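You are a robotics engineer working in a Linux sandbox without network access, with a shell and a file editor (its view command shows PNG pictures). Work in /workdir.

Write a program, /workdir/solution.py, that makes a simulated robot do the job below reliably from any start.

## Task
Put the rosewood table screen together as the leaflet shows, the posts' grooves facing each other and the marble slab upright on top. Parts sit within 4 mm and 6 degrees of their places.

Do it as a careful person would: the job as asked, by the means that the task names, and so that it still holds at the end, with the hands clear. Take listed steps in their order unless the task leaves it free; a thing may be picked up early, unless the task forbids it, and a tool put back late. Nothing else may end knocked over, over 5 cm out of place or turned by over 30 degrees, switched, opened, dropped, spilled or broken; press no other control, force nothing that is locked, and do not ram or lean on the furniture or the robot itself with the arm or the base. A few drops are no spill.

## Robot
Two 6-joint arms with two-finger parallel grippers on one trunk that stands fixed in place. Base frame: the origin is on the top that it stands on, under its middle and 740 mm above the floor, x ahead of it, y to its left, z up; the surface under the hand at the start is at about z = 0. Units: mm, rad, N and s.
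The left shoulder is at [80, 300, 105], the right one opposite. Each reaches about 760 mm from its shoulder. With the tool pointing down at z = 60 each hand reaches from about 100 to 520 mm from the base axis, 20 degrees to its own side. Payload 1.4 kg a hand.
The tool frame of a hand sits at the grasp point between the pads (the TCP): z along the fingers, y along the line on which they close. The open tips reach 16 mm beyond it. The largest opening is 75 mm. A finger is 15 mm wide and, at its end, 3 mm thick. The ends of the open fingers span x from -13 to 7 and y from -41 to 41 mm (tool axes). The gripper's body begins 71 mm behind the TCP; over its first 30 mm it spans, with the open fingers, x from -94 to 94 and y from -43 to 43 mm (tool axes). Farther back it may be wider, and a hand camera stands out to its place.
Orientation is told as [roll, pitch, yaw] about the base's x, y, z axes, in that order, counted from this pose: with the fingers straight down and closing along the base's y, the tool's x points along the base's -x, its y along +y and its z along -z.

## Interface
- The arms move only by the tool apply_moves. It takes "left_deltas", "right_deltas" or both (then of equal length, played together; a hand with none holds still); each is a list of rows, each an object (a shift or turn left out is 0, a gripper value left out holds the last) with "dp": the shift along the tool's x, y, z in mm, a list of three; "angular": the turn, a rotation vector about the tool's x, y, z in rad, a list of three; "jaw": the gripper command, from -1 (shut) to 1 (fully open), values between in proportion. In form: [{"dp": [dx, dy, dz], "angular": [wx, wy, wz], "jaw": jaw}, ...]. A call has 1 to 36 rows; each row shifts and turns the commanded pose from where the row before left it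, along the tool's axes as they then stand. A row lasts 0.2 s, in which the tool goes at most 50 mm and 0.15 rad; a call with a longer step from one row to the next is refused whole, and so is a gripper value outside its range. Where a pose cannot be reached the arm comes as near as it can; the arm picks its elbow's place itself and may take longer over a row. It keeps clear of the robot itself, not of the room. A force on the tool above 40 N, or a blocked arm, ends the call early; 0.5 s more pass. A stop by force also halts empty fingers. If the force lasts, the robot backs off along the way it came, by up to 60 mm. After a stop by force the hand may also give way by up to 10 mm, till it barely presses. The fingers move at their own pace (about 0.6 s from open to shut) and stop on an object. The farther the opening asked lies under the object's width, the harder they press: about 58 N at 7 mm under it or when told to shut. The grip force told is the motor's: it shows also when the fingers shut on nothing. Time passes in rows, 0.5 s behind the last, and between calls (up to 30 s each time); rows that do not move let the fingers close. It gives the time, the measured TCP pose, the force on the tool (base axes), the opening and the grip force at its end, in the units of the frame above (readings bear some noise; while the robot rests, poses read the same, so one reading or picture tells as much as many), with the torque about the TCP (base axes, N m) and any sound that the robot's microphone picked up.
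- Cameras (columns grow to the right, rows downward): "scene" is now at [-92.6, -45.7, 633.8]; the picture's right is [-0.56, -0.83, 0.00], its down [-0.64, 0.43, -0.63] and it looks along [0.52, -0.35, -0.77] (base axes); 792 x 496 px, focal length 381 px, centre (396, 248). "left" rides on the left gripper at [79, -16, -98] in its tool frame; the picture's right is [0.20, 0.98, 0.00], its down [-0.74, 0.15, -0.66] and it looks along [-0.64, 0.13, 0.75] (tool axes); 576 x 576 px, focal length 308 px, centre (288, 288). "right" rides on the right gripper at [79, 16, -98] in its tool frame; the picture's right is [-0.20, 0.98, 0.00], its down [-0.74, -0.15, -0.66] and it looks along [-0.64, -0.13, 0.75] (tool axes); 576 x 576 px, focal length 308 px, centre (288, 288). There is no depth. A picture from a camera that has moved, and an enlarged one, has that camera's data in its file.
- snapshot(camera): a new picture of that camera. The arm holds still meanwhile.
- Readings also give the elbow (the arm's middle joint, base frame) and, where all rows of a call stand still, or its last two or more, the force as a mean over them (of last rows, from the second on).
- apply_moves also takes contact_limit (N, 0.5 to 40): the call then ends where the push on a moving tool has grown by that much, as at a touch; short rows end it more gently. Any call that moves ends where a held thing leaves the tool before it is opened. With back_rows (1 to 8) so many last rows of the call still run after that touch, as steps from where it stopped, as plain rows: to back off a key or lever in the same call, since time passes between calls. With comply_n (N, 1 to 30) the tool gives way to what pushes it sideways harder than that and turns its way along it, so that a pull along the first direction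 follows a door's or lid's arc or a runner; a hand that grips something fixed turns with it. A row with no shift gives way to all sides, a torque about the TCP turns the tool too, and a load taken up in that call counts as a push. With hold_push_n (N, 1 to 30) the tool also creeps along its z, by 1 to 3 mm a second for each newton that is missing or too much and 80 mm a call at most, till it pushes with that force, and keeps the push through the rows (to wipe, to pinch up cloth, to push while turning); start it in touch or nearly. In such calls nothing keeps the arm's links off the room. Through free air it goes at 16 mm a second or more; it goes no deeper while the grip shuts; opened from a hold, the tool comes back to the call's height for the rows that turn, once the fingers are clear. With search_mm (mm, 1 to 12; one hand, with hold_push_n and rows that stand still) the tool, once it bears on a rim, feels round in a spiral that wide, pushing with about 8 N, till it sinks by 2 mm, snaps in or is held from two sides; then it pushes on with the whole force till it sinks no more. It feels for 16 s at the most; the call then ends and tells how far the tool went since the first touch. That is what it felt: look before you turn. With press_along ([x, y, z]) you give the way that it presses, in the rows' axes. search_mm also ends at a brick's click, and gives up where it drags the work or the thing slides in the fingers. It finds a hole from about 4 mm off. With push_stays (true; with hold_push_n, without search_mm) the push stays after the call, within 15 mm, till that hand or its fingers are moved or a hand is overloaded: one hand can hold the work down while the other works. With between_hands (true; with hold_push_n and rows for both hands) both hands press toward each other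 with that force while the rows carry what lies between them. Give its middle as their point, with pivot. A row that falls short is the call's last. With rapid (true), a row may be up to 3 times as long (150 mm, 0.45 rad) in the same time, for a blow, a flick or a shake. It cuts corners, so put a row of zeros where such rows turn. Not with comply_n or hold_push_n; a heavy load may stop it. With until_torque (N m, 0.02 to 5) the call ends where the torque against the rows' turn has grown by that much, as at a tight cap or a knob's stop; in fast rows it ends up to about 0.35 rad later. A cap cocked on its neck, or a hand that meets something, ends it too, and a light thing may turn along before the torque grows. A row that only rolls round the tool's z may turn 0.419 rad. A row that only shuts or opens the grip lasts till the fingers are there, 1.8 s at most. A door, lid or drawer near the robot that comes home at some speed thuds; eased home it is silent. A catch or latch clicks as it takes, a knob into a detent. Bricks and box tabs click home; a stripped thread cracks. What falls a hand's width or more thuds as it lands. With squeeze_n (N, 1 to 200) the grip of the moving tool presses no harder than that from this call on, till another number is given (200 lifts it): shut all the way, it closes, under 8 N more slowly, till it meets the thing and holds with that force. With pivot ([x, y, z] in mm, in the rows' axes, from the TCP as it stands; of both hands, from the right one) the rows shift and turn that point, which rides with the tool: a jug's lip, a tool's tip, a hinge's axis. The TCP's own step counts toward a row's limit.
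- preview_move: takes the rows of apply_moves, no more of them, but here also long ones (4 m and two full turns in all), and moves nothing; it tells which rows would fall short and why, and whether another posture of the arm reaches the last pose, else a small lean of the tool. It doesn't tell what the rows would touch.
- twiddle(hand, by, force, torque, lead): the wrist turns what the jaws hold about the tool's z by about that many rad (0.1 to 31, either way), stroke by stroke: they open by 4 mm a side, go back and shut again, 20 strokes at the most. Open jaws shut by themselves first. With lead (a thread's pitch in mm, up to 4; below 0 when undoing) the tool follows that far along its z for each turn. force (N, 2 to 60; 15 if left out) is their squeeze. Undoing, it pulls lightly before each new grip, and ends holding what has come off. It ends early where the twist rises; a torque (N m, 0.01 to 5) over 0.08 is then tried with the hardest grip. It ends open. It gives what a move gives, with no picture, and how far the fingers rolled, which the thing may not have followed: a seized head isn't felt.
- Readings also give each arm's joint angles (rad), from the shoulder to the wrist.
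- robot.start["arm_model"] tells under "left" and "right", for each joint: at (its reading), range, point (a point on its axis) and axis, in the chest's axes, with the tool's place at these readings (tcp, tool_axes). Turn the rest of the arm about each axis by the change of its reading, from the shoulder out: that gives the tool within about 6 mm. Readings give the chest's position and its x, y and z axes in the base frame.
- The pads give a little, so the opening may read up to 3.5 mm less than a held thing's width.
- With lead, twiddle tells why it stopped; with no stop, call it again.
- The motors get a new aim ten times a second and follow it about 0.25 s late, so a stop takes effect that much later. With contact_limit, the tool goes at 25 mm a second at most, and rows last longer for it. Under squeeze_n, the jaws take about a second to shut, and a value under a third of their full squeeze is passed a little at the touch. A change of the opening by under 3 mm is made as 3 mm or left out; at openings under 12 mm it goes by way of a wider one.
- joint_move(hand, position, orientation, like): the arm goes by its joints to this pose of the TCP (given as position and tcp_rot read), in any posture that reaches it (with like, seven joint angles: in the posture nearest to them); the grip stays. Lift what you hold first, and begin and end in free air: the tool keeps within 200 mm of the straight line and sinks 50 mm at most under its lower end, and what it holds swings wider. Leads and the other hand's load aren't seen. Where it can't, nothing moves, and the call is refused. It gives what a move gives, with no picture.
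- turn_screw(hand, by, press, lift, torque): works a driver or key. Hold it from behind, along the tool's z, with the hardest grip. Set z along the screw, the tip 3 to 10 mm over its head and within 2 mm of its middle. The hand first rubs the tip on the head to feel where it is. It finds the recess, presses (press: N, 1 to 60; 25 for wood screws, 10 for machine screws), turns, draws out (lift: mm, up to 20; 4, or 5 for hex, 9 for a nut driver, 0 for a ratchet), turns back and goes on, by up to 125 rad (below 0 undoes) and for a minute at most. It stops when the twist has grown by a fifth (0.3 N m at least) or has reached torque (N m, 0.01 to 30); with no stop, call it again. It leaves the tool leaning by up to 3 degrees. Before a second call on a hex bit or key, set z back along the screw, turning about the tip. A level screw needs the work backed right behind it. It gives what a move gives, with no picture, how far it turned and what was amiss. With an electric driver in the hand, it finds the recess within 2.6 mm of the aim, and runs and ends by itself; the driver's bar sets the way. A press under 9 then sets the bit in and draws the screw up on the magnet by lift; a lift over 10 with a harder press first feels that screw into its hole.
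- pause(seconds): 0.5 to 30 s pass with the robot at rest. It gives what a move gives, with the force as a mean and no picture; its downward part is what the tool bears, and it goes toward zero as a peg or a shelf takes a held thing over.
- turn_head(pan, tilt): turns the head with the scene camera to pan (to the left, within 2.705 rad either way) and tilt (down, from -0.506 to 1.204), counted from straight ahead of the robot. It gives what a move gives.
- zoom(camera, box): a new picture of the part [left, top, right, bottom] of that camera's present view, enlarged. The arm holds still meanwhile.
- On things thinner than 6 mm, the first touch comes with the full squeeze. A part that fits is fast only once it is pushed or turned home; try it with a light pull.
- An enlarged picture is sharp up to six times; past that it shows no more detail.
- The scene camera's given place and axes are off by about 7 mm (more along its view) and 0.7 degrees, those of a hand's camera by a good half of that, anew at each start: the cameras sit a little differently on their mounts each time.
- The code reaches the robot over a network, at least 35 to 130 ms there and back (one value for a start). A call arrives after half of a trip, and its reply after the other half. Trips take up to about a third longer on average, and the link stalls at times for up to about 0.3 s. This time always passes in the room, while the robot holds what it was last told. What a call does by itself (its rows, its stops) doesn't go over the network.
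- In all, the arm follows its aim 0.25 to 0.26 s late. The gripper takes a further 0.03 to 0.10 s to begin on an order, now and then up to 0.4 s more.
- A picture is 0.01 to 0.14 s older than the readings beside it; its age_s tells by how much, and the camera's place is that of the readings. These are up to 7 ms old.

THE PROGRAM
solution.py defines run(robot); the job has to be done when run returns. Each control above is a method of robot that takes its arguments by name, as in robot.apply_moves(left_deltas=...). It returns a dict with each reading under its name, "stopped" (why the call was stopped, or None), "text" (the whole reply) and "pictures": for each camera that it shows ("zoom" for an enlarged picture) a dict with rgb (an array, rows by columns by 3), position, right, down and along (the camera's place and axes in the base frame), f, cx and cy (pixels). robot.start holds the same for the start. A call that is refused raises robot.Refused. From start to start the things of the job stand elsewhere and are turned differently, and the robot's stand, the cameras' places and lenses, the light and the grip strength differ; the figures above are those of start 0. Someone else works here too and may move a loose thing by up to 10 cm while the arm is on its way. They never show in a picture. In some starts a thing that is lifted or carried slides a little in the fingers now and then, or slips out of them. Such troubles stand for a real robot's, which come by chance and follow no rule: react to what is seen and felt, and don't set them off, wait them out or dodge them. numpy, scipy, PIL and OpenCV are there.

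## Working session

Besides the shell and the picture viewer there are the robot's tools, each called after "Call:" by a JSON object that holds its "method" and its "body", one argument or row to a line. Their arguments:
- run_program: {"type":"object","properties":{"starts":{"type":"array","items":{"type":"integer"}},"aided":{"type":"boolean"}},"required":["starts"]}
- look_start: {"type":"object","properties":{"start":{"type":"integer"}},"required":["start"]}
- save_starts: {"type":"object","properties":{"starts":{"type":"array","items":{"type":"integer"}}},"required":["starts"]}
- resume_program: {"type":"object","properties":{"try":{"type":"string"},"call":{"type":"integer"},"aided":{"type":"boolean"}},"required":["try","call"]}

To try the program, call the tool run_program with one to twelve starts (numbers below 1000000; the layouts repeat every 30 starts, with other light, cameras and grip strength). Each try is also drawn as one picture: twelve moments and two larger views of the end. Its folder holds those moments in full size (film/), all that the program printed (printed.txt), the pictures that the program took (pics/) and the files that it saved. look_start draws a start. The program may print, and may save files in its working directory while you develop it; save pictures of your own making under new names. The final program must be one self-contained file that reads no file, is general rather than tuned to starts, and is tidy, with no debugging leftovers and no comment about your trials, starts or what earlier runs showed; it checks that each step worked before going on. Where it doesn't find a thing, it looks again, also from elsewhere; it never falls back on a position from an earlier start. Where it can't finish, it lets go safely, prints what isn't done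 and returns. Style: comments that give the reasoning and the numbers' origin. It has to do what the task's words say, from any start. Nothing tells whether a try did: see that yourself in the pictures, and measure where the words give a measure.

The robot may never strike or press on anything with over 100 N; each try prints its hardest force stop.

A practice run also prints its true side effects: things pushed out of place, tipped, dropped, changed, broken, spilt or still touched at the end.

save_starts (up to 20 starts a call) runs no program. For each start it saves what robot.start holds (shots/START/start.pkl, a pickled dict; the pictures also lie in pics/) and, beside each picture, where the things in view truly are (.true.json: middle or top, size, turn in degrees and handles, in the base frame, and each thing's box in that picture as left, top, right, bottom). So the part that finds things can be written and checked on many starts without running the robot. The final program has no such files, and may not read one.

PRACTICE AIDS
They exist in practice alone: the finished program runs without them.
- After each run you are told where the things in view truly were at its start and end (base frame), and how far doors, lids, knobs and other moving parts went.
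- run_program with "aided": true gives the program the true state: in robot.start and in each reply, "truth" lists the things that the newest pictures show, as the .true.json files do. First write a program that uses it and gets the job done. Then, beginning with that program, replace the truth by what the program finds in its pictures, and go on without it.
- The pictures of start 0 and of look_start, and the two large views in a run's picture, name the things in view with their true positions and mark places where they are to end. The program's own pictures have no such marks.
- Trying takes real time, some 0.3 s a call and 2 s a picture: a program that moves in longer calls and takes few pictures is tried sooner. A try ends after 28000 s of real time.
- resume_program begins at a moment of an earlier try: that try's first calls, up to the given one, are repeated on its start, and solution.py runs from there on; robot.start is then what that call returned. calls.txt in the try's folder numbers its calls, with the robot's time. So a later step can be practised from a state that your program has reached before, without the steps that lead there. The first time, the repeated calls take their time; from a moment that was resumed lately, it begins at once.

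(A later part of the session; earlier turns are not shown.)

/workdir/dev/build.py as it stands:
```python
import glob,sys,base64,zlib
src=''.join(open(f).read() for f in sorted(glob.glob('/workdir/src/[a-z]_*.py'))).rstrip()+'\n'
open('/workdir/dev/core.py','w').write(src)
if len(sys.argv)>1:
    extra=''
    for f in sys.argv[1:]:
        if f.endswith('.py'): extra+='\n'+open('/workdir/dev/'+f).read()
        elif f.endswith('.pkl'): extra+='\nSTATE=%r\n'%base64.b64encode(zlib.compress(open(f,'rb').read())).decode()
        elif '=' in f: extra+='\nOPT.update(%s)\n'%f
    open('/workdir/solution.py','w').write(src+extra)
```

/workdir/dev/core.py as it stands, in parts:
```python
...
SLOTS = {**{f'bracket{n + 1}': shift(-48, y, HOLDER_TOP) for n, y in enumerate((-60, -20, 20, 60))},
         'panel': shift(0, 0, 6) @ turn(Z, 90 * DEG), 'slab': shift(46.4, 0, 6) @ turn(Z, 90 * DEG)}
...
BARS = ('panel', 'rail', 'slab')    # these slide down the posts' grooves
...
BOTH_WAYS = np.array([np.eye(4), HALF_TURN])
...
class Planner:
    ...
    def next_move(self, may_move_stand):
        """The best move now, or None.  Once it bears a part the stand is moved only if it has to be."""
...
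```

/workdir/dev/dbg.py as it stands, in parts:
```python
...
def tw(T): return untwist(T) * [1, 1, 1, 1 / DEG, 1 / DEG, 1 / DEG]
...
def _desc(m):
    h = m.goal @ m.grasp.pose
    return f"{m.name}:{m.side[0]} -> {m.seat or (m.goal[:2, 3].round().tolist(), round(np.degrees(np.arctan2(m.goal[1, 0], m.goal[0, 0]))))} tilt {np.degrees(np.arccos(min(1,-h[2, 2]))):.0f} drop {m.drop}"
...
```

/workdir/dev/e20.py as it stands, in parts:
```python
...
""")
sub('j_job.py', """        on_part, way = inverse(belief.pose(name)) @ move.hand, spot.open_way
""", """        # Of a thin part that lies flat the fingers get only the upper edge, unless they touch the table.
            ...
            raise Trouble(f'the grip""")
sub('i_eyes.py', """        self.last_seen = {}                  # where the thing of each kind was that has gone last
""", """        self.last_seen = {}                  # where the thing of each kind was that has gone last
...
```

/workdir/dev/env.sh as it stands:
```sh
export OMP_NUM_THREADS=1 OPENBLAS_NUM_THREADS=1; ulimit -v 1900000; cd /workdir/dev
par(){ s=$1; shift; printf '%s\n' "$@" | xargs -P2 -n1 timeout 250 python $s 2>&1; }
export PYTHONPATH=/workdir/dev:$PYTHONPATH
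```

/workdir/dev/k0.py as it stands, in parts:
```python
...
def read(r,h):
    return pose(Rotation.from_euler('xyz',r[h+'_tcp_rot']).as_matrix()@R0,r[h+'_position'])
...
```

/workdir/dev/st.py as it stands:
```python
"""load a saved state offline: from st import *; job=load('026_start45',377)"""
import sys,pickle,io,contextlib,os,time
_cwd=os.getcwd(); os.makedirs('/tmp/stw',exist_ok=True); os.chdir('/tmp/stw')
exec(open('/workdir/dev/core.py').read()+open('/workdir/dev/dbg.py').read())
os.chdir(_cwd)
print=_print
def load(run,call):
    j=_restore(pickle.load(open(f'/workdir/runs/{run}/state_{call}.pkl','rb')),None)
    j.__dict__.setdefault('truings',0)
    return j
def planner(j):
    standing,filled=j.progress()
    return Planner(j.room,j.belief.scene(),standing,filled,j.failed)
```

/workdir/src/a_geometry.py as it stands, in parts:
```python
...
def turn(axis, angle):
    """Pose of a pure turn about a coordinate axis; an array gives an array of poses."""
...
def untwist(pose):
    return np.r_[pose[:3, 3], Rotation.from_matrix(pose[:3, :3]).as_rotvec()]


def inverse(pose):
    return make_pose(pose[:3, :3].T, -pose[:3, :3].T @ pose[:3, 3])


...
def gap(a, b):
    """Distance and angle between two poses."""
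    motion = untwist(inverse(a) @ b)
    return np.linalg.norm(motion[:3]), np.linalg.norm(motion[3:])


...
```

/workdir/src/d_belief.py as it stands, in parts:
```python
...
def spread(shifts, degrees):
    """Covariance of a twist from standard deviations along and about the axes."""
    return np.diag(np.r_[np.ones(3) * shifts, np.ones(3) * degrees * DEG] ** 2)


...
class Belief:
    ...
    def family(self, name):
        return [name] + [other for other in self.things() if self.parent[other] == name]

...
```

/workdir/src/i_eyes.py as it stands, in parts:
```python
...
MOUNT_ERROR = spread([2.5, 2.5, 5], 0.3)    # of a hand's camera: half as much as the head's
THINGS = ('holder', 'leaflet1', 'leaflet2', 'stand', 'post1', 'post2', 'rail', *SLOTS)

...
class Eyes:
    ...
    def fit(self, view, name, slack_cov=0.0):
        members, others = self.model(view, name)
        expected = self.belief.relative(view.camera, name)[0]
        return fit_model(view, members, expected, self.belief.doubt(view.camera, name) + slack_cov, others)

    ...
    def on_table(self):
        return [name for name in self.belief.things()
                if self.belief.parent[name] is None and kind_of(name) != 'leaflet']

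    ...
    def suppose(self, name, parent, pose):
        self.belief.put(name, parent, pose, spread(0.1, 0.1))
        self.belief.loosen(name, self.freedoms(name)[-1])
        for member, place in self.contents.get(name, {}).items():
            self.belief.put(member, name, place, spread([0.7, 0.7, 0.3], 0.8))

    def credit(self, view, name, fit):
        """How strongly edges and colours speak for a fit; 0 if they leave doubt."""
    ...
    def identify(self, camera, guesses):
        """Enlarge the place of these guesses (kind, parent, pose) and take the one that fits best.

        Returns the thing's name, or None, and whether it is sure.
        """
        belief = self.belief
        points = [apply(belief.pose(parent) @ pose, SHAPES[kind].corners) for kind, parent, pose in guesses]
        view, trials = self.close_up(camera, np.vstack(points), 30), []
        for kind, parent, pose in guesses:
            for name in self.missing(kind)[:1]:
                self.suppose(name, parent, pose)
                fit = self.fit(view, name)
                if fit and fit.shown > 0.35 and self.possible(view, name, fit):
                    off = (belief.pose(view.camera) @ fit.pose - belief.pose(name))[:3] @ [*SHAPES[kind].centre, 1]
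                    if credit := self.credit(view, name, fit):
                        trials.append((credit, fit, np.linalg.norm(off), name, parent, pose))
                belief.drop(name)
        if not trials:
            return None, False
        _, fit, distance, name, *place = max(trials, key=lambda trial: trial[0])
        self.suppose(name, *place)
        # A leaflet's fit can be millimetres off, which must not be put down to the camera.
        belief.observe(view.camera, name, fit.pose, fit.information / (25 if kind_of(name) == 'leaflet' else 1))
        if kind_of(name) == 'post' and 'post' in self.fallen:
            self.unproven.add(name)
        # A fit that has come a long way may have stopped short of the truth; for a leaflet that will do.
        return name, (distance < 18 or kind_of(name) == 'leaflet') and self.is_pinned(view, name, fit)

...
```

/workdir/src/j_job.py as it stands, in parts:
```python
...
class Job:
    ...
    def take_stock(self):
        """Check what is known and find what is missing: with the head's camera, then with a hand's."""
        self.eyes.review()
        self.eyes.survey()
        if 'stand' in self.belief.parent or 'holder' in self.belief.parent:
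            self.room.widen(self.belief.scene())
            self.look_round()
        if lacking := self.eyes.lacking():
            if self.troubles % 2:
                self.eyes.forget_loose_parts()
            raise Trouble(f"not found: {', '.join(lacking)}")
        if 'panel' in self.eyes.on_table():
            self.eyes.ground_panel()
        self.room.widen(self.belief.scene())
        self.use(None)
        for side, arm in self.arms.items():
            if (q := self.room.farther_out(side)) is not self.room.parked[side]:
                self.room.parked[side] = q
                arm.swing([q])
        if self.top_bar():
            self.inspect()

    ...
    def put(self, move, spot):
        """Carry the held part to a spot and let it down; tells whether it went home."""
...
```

```bash
cd /workdir/dev; . ./env.sh; for s in 200 203 205 207 208 212 214 216; do echo "== $s"; grep -h "credit \(panel\|slab\|rail\)\|\(panel\|slab\) id\|REFOUND \(panel\|slab\|rail\)" ../runs/078_start$s/log.txt | sed 's/  */ /g' | cut -c1-120 | tail -n +2 | grep -v "credit.*-> 0" | head -14;  done; for s in 205 208 214; do grep -h "at panel\|at slab\|at holder" ../runs/078_start$s/log.txt | tail -3; done; sed -n 316,350p ../src/g_plan.py; sed -n 223,246p ../src/g_plan.py
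```

```text
== 200
[22] credit rail support 0.92 match 0.96 size 204 -> 325
[480] credit panel support 0.70 match 1.00 size 206 -> 289
[480] fit 213 c480 s panel id 0.70 sh0.61 f 1707 [-0.8 0.1 0.8 -1.3 -1.8 1.2]
[480] ## REFOUND panel holder -> holder 1.2 mm 3 deg, calls 472-480
[554] fit 258 c554 s panel id 0.63 sh0.77 f 1717 [ -2.1 1.3 -8.2 -10.3 -1.2 0.6]
[555] fit 259 c555 s panel id 0.70 sh0.41 f 1717 [-0. 0.2 -1.4 0. -0. -0.1]
[559] fit 260 c559 s panel id 0.12 sh1.00 f 1707 [-0.3 -0.1 0.9 -0. 0.6 0.2]
[560] fit 261 c560 s panel id 0.08 sh1.00 f 1707 [ 0.1 0.2 0.6 -0.4 -0.1 -0.3]
[561] fit 262 c561 s panel id 0.10 sh1.00 f 1717 [-1.8 10.1 -0.8 3. 0.3 1.1]
[562] fit 263 c562 s panel id 0.13 sh1.00 f 1707 [ -4.1 3.8 -11.6 -1.3 3.3 3.7]
[563] fit 264 c563 s panel id 0.13 sh1.00 f 1717 [ 1. -16.4 6.8 1.4 -4.1 1.9]
[564] fit 265 c564 s panel id 0.13 sh1.00 f 1717 [-5.3 17. 0.2 1.4 -2.9 -6. ]
[569] credit panel support 0.77 match 0.98 size 235 -> 313
[569] fit 267 c569 r panel id 0.77 sh0.86 f 643 [-1. 0.3 -0.7 0.6 -0. 0. ]
== 203
[48] credit rail support 0.62 match 0.61 size 166 -> 180
[49] credit rail support 0.43 match 0.78 size 173 -> 185
[536] credit panel support 0.65 match 1.00 size 175 -> 266
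[536] fit 225 c536 s panel id 0.65 sh0.61 f 2009 [-0.8 -0.7 0.5 -1.4 0.1 -0. ]
[536] ## REFOUND panel holder -> holder 0.4 mm 1 deg, calls 528-536
[612] fit 271 c612 s panel id 0.70 sh0.74 f 2009 [ -3.5 1.2 -11.8 -5.2 0.5 -0.3]
[613] fit 272 c613 s panel id 0.64 sh0.43 f 1846 [-0.1 0. -1.7 0. -0. -0.1]
[617] fit 273 c617 s panel id 0.10 sh1.00 f 1950 [-1.3 15.4 -1.5 -0.7 3.5 2.3]
[618] fit 274 c618 s panel id 0.08 sh1.00 f 1969 [ 0.4 -0.2 0.6 -0.1 -0.2 0.1]
[619] fit 275 c619 s panel id 0.11 sh1.00 f 1997 [-1.3 7.3 0.2 2.6 -0. 5.9]
[620] fit 276 c620 s panel id 0.11 sh1.00 f 1950 [-0.6 -1.1 -6.6 7.4 2.7 2.5]
[621] fit 277 c621 s panel id 0.11 sh1.00 f 1868 [ 2.2 16.6 -4.1 -1.3 0.7 2.4]
[622] fit 278 c622 s panel id 0.08 sh1.00 f 1997 [-8.1 -3.7 -0.3 -1.2 1.3 -1.9]
[627] credit panel support 0.61 match 0.89 size 192 -> 243
== 205
[529] credit panel support 0.71 match 1.00 size 198 -> 287
[529] fit 213 c529 s panel id 0.71 sh0.57 f 1439 [ 0.4 -0.9 -2.3 -0.1 0.8 -0.6]
[529] ## REFOUND panel holder -> holder 2.0 mm 1 deg, calls 519-529
[574] credit rail support 0.84 match 0.93 size 179 -> 288
[583] credit rail support 0.82 match 0.93 size 179 -> 286
[592] credit rail support 0.82 match 0.93 size 179 -> 284
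[601] credit rail support 0.84 match 0.94 size 179 -> 290
[610] credit rail support 0.84 match 0.93 size 179 -> 288
[619] credit rail support 0.83 match 0.93 size 179 -> 285
[628] credit rail support 0.83 match 0.93 size 179 -> 287
[637] credit rail support 0.83 match 0.93 size 179 -> 286
[646] credit rail support 0.83 match 0.94 size 179 -> 288
== 207
[778] credit panel support 0.76 match 0.87 size 244 -> 291
[778] fit 321 c778 s panel id 0.76 sh0.77 f 1496 [-1.4 -1.1 -1.3 -0.3 0.8 -0.2]
[778] ## REFOUND panel holder -> holder 1.8 mm 1 deg, calls 762-778
[869] fit 370 c869 s panel id 0.58 sh0.56 f 1487 [-0.2 1.2 -1.9 -7.8 -0.2 0.2]
[870] credit panel support 0.76 match 0.98 size 274 -> 331
[870] fit 371 c870 s panel id 0.76 sh0.84 f 1496 [ 0. -0.5 1.9 0.3 -0. 0. ]
[877] ## REFOUND panel stand -> stand 0.3 mm 0 deg, calls 854-877
[967] credit rail support 0.62 match 0.98 size 141 -> 246
[974] ## REFOUND rail stand -> stand 0.3 mm 0 deg, calls 957-974
[985] credit slab support 0.61 match 0.83 size 330 -> 277
[985] fit 446 c985 s slab id 0.61 sh0.84 f 1451 [-11.7 -19.5 8.2 0.6 0.9 -0.8]
[994] ## ## REFOUND slab holder -> holder 10.5 mm 2 deg, calls 974-994
== 208
[599] credit panel support 0.65 match 1.00 size 180 -> 267
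[599] fit 245 c599 s panel id 0.65 sh0.62 f 1504 [ 0.2 -1.8 -3.4 0.4 -0.9 0.5]
[599] ## REFOUND panel holder -> holder 3.0 mm 1 deg, calls 591-599
[618] credit rail support 0.85 match 0.96 size 178 -> 295
[625] credit rail support 0.86 match 0.96 size 178 -> 297
[632] credit rail support 0.86 match 0.96 size 178 -> 296
[639] credit rail support 0.86 match 0.96 size 178 -> 296
[646] credit rail support 0.86 match 0.96 size 178 -> 297
[653] credit rail support 0.85 match 0.95 size 178 -> 294
[660] credit rail support 0.85 match 0.96 size 178 -> 296
[667] credit rail support 0.86 match 0.96 size 178 -> 297
[674] credit rail support 0.86 match 0.96 size 178 -> 298
[681] credit rail support 0.86 match 0.95 size 178 -> 295
== 212
[26] credit rail support 0.84 match 0.97 size 246 -> 333
[737] credit panel support 0.77 match 1.00 size 242 -> 321
[737] fit 282 c737 s panel id 0.77 sh0.80 f 1661 [-1.2 -0.7 0.9 -1.6 -2.1 1. ]
[737] ## REFOUND panel holder -> holder 1.8 mm 2 deg, calls 729-737
[814] fit 329 c814 s panel id 0.71 sh0.76 f 1678 [ -4.2 1. -11.6 -2.3 2.3 -0.9]
[815] credit panel support 0.79 match 0.98 size 201 -> 300
[815] fit 330 c815 s panel id 0.79 sh0.69 f 1668 [-0.6 -0.8 -0.9 -0.5 0. 0.1]
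[824] ## REFOUND panel stand -> stand 0.3 mm 0 deg, calls 806-824
[882] credit slab support 0.54 match 0.78 size 260 -> 228
[882] fit 376 c882 s slab id 0.54 sh0.80 f 1313 [-0.8 0.6 0.7 -0.2 0. -0.2]
[891] ## REFOUND slab holder -> holder 0.3 mm 0 deg, calls 875-891
[900] credit rail support 0.66 match 0.99 size 125 -> 245
[909] ## REFOUND rail stand -> stand 0.3 mm 0 deg, calls 891-909
== 214
[46] credit rail support 0.49 match 0.93 size 240 -> 239
[549] credit panel support 0.65 match 1.00 size 198 -> 275
[549] fit 232 c549 s panel id 0.65 sh0.58 f 1764 [ 0.2 -1. -2.3 0.2 -1.2 0.8]
[549] ## REFOUND panel holder -> holder 1.7 mm 2 deg, calls 541-549
[577] credit rail support 0.81 match 0.96 size 165 -> 280
[593] credit rail support 0.82 match 0.97 size 164 -> 284
[609] credit rail support 0.77 match 0.96 size 153 -> 268
[625] credit rail support 0.83 match 0.96 size 164 -> 283
[641] credit rail support 0.84 match 0.96 size 163 -> 284
[657] credit rail support 0.84 match 0.96 size 166 -> 287
[673] credit rail support 0.74 match 0.96 size 151 -> 263
[689] credit rail support 0.83 match 0.97 size 164 -> 286
[707] credit rail support 0.82 match 0.96 size 164 -> 283
[723] credit rail support 0.83 match 0.96 size 164 -> 285
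== 216
[40] credit rail support 0.73 match 0.64 size 238 -> 237
[47] credit rail support 0.78 match 0.97 size 242 -> 319
[561] credit rail support 0.81 match 0.97 size 244 -> 327
[577] credit rail support 0.82 match 0.98 size 244 -> 329
[593] credit rail support 0.82 match 0.97 size 244 -> 329
[609] credit rail support 0.83 match 0.98 size 244 -> 331
[625] credit rail support 0.83 match 0.98 size 244 -> 332
[641] credit rail support 0.84 match 0.98 size 244 -> 335
[923] credit rail support 0.84 match 0.97 size 244 -> 333
[1009] credit rail support 0.84 match 0.98 size 244 -> 334
[646]   at holder [265.3 104.   10.3] rel [268.7 104.9  -0.1   0.    0.   14.8]
[646]   at slab [313.6 116.7  88.4] rel [46.4  0.   6.   0.   0.  90. ]
[646]   at panel [269.1 104.8  23.4] rel [ 0.3 -0.4  4.3 -0.6  0.7 89.4]
[681]   at holder [226.6  22.9   9.9] rel [230.   23.9  -0.5  -0.2  -0.   15.8]
[681]   at slab [274.6  36.7  88. ] rel [46.4  0.   6.   0.   0.  90. ]
[681]   at panel [231.1  24.3  22.2] rel [ 0.8  0.4  3.5  1.4  0.1 90.5]
[739]   at holder [329.1 -53.9  10.4] rel [332.5 -53.1   0.   -0.   -0.   13.4]
[739]   at slab [377.6 -42.3  88.5] rel [46.4  0.   6.   0.   0.  90. ]
[739]   at panel [333.1 -53.   23.9] rel [ 0.5  0.4  4.7  1.4 -0.7 90.9]
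    def toppled(self, name):
        return kind_of(name) in TOPPLING and self.scene[name][2, Z] < 0.7

    def suits(self, name, grasp):
        """A part that stands would tip out of the shallow grips that are meant for a toppled one."""
        if self.toppled(name):
            return not (grasp.square and name == 'panel')    # on end, these would have the hand level
        return grasp.square or kind_of(name) not in TOPPLING

    def picks(self, name, gone=frozenset()):
        """{key: (cost, tool pose)} for taking a thing from where it is."""
        if (name, gone) in self.known_picks:
            return self.known_picks[name, gone]
        found = self.known_picks[name, gone] = {}
        toppled = self.toppled(name)
        leans = np.array([0] if toppled or name in self.assembly else LEANS.get(kind_of(name), [0]))
        poses = self.scene[name] @ (PANEL_TURNS if toppled and name == 'panel' else [np.eye(4)])
        grasps = [(number, grasp) for number, grasp in enumerate(GRASPS[kind_of(name)]) if self.suits(name, grasp)]
        for side, (number, grasp), pose in itertools.product(SIDES, grasps, poses):
            space, key = self.space(side, gone | {name}), (side, number)
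            hand = pose @ grasp.pose
            pads = shift(*(hand @ shift(z=10))[:3, 3]) @ turn(Z, np.arctan2(hand[1, 1], hand[0, 1]) - np.pi / 2)
            raised = shift(z=(grasp.opening / 2 + 4) * np.abs(leans) * DEG)    # the lower finger keeps its height
            hands = raised @ pads @ turn(X, leans * DEG) @ inverse(pads) @ hand
            failures = sum(np.exp(-np.dot(gap(grasp.pose, tried[2].pose), [1 / 30, 1 / (20 * DEG)]))
                           for tried in self.failed if tried[:2] == (name, side))
            costs = space.strain(hands, LIFT_OUT + 12, SLACK_NOW) + np.abs(leans) / 2
            for cost, hand in cheapest(zip(costs + (6 * failures if failures < 1.7 else np.inf), hands)):
                if cost < found.get(key, NO_MOVE)[0]:
                    cost += space.tightness(side, grasp, hand)
                    cost += 3 * space.arm.guarded(space.arm.joints(hand[None]), 8.0)[0]
                    if cost < found.get(key, NO_MOVE)[0]:
                        found[key] = cost, hand
        return found


# ---------------------------------------------------------------------------------------------
# Planning.  Costs are on one scale, on which an extra pick and place is ten.
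# ---------------------------------------------------------------------------------------------

HOVER = 8.0            # height over the mouth of a seat at which a part is lined up
LIFT_OUT = SLOT_DEPTH + HOVER
EXTRA_MOVE = 10.0
TOPPLING = ('bracket', 'panel')    # 8 mm thin: on the table they stand, but may fall over
# Degrees by which the hand may lean sideways, as the pads will square the part up: away from the
# slab, which stands right beside the panel, or toward a part at the limit of its reach.
LEANS = {'panel': (0, 5, -5, 7, -7, 9, -9)}
# Heights from which a bar may slide home by itself, as the hand cannot always follow between the posts.
# The panel always does: pushed down with a tenon beside its groove, it would wedge 16 mm above its seat.
DROPS = {'panel': range(24, 33, 4), 'rail': range(0, 37, 4)}
OUT_OF_REACH = 35.0    # a seat for which the stand will have to be dragged, with its parts in it

# One pick and place.  `hand` is the tool's pose at the pick and `goal` the part's at the end, both
# in the base frame; the part is let go `drop` above the goal, which lies in `seat`, if in any.
# `ways` lead into free air: from the pick, from the lifted part, from the entry and from the goal.
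Move = namedtuple('Move', 'name side grasp hand goal seat drop ways', defaults=[None])
NO_MOVE = (np.inf, None)
```

```bash
cd /workdir/dev; . ./env.sh; python - <<'E'
def sub(p,old,new):
    p='/workdir/src/'+p; s=open(p).read(); assert s.count(old)==1,(p,old,s.count(old)); open(p,'w').write(s.replace(old,new))
sub('i_eyes.py',"""                    if credit := self.credit(view, name, fit):
                        trials.append""","""                    # A peg has no play in its mortise.  Beside an empty one, other edges make up half a bracket.
                    astray = parent and name not in BARS and np.hypot(*off[:2]) > 7
                    if not astray and (credit := self.credit(view, name, fit)):
                        trials.append""")
sub('i_eyes.py',"""            self.belief.put(member, name, place, spread([0.7, 0.7, 0.3], 0.8))
""","""            self.belief.put(member, name, place, PLAY)

    def reseat(self):
        \"\"\"A part in a slot can only lean.  One view may put it 3 mm too deep, where no grip would fit.\"\"\"
        slots = [slot @ end for slot in SLOTS.values() for end in BOTH_WAYS]
        for name in self.belief.family('holder')[1:]:
            pose = self.belief.local[name]
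            slot = min(slots, key=lambda slot: sum(gap(slot, pose)))
            self.belief.put(name, 'holder', slot @ turn(X, untwist(inverse(slot) @ pose)[3]), PLAY)
""")
sub('i_eyes.py',"""THINGS = (""","""PLAY = spread([0.7, 0.7, 0.3], 0.8)         # of a part in its slot or seat
THINGS = (""")
sub('j_job.py',"""        if 'panel' in self.eyes.on_table():
""","""        self.eyes.reseat()
        if 'panel' in self.eyes.on_table():
""")
E
grep -n "def gap" -A6 ../src/a_geometry.py; grep -n "def untwist" -A6 ../src/a_geometry.py; grep -n "def put" -A14 ../src/d_belief.py; python build.py; cat > rs.py <<'E'
from st import *
for run,c in (('078_start205',646),('078_start208',681),('078_start214',739)):
    j=load(run,c); j.eyes.reseat(); t=time.time(); m=planner(j).next_move(True)
    print(run,tw(j.belief.local['panel']),m and _desc(m),round(time.time()-t),flush=True)
E
timeout 500 python rs.py
```

```text
92:def gap(a, b):
93-    """Distance and angle between two poses."""
94-    motion = untwist(inverse(a) @ b)
95-    return np.linalg.norm(motion[:3]), np.linalg.norm(motion[3:])
96-
97-
98-def straight(a, b, step, angle=0.1):
73:def untwist(pose):
74-    return np.r_[pose[:3, 3], Rotation.from_matrix(pose[:3, :3]).as_rotvec()]
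75-
76-
77-def inverse(pose):
78-    return make_pose(pose[:3, :3].T, -pose[:3, :3].T @ pose[:3, 3])
79-
67:    def put(self, name, parent, pose, cov):
68-        self.parent[name], self.local[name] = parent, pose
69-        self.reset(name, cov)
70-
71-    def hand_over(self, name, side, grasp):
72-        """Tie a thing to the hand that has gripped it: the pads centre it and square it up."""
73-        pose, rates = self.relative(side, name)
74-        free, slot = np.diag([1, 0, 1, 0, 1, 0]), self.slots[name]
75-        self.parent[name], self.local[name] = side, twist(free @ untwist(pose @ grasp)) @ inverse(grasp)
76-        rates = adjoint(grasp) @ free @ adjoint(pose) @ rates
77-        self.cov[slot] = rates @ self.cov
78-        self.cov[:, slot] = self.cov @ rates.T
79-        self.loosen(name, adjoint(grasp) @ spread(0.4, np.array([1.0, 0.6, 1.0])) @ adjoint(grasp).T)
80-
81-    def relabel(self, name, symmetry):
Traceback (most recent call last):
  File "/workdir/dev/rs.py", line 4, in <module>
    print(run,tw(j.belief.local['panel']),m and _desc(m),round(time.time()-t),flush=True)
                                                ^^^^^
NameError: name '_desc' is not defined
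```

```bash
cd /workdir/dev; . ./env.sh; cat rs.py; awk 'length>120 {print FILENAME": "FNR}' ../src/*.py; ls ../src; diff -r ../src src_bak21 | head -120
```

```text
from st import *
for run,c in (('078_start205',646),('078_start208',681),('078_start214',739)):
    j=load(run,c); j.eyes.reseat(); t=time.time(); m=planner(j).next_move(True)
    print(run,tw(j.belief.local['panel']),m and _desc(m),round(time.time()-t),flush=True)
a_geometry.py
b_parts.py
c_body.py
d_belief.py
e_vision.py
f_grasps.py
g_plan.py
h_arm.py
i_eyes.py
j_job.py
diff -r ../src/i_eyes.py src_bak21/i_eyes.py
15d14
< PLAY = spread([0.7, 0.7, 0.3], 0.8)         # of a part in its slot or seat
278,286c277
<             self.belief.put(member, name, place, PLAY)
< 
<     def reseat(self):
<         """A part in a slot can only lean.  One view may put it 3 mm too deep, where no grip would fit."""
<         slots = [slot @ end for slot in SLOTS.values() for end in BOTH_WAYS]
<         for name in self.belief.family('holder')[1:]:
<             pose = self.belief.local[name]
<             slot = min(slots, key=lambda slot: sum(gap(slot, pose)))
<             self.belief.put(name, 'holder', slot @ turn(X, untwist(inverse(slot) @ pose)[3]), PLAY)
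---
>             self.belief.put(member, name, place, spread([0.7, 0.7, 0.3], 0.8))
323,325c314
<                     # A peg has no play in its mortise.  Beside an empty one, other edges make up half a bracket.
<                     astray = parent and name not in BARS and np.hypot(*off[:2]) > 7
<                     if not astray and (credit := self.credit(view, name, fit)):
---
>                     if credit := self.credit(view, name, fit):
diff -r ../src/j_job.py src_bak21/j_job.py
129d128
<         self.eyes.reseat()
```

```bash
cd /workdir/dev; . ./env.sh; cp -r ../src src_bak22; sed -i 's/m and _desc(m)/m and (m.name, m.side, m.seat)/' rs.py; python build.py; timeout 500 python rs.py; python build.py final; wc -l ../solution.py; grep -n "open(\|pickle\|dbg\|truth" ../solution.py | head
```

```text
078_start205 [ 0.  0.  6.  0.  0. 90.] ('panel', 'right', 'panel') 0
078_start208 [ 0.   0.   6.   0.7  0.7 90. ] ('panel', 'right', 'panel') 1
078_start214 [ 0.   0.   6.   0.3  0.3 90. ] ('panel', 'right', 'panel') 0
3124 ../solution.py
2379:        # A fit that has come a long way may have stopped short of the truth; for a leaflet that will do.
```

```bash
cd /workdir/dev; . ./env.sh; python build.py final; wc -l ../solution.py; python -c "import ast;ast.parse(open('/workdir/solution.py').read())"; awk 'length>120' ../solution.py | wc -l; cp ../solution.py solution_clean_079.py; sed -n 1,60p ../solution.py
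```

```text
3124 ../solution.py
0
"""Put the rosewood table screen together.

The leaflet's order is: stand, two posts, four brackets, panel, cross rail, marble slab.  Every
joint has about 0.5 mm of play and a chamfer of about 1.5 mm, while the arms' readings are off by
up to 20 mm.  So the program
  - fits edge models of the parts to pictures, and feeds the fits to one Kalman filter that holds
    the poses of the parts together with the errors of the arms and cameras;
  - plans each step (arm, grasp, way) against a relief of the table, and shifts or turns the stand
    where the wrists could not reach a seat otherwise;
  - lets each part down by position alone: the arms are so soft that an aim a few millimetres
    below a touch presses with a few newtons;
  - looks at each result, and plans the next step from what it sees.

Units are mm, rad and N.  A pose is a 4 x 4 matrix; a twist is three shifts and a rotation vector.
"""
import contextlib
import functools
import itertools
from collections import namedtuple

import cv2
import numpy as np
from scipy.sparse.csgraph import dijkstra
from scipy.spatial import ConvexHull
from scipy.spatial.transform import Rotation

DEG = np.pi / 180
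X, Y, Z = 0, 1, 2
UP = np.array([0.0, 0, 1])


class Trouble(Exception):
    """A step has gone wrong; what to do next has to be planned afresh."""


# ---------------------------------------------------------------------------------------------
# Rigid motions
# ---------------------------------------------------------------------------------------------

def shift(x=0.0, y=0.0, z=0.0):
    """Pose of a pure shift; arrays give an array of poses."""
    place = np.stack(np.broadcast_arrays(x, y, z), -1)
    pose = np.tile(np.eye(4), place.shape[:-1] + (1, 1))
    pose[..., :3, 3] = place
    return pose


def turn(axis, angle):
    """Pose of a pure turn about a coordinate axis; an array gives an array of poses."""
    pose = np.tile(np.eye(4), np.shape(angle) + (1, 1))
    i, j = (axis + 1) % 3, (axis + 2) % 3
    pose[..., i, i] = pose[..., j, j] = np.cos(angle)
    pose[..., j, i] = np.sin(angle)
    pose[..., i, j] = -np.sin(angle)
    return pose


def make_pose(rotation, place=(0, 0, 0)):
    pose = np.eye(4)
    pose[:3, :3], pose[:3, 3] = rotation, place
```

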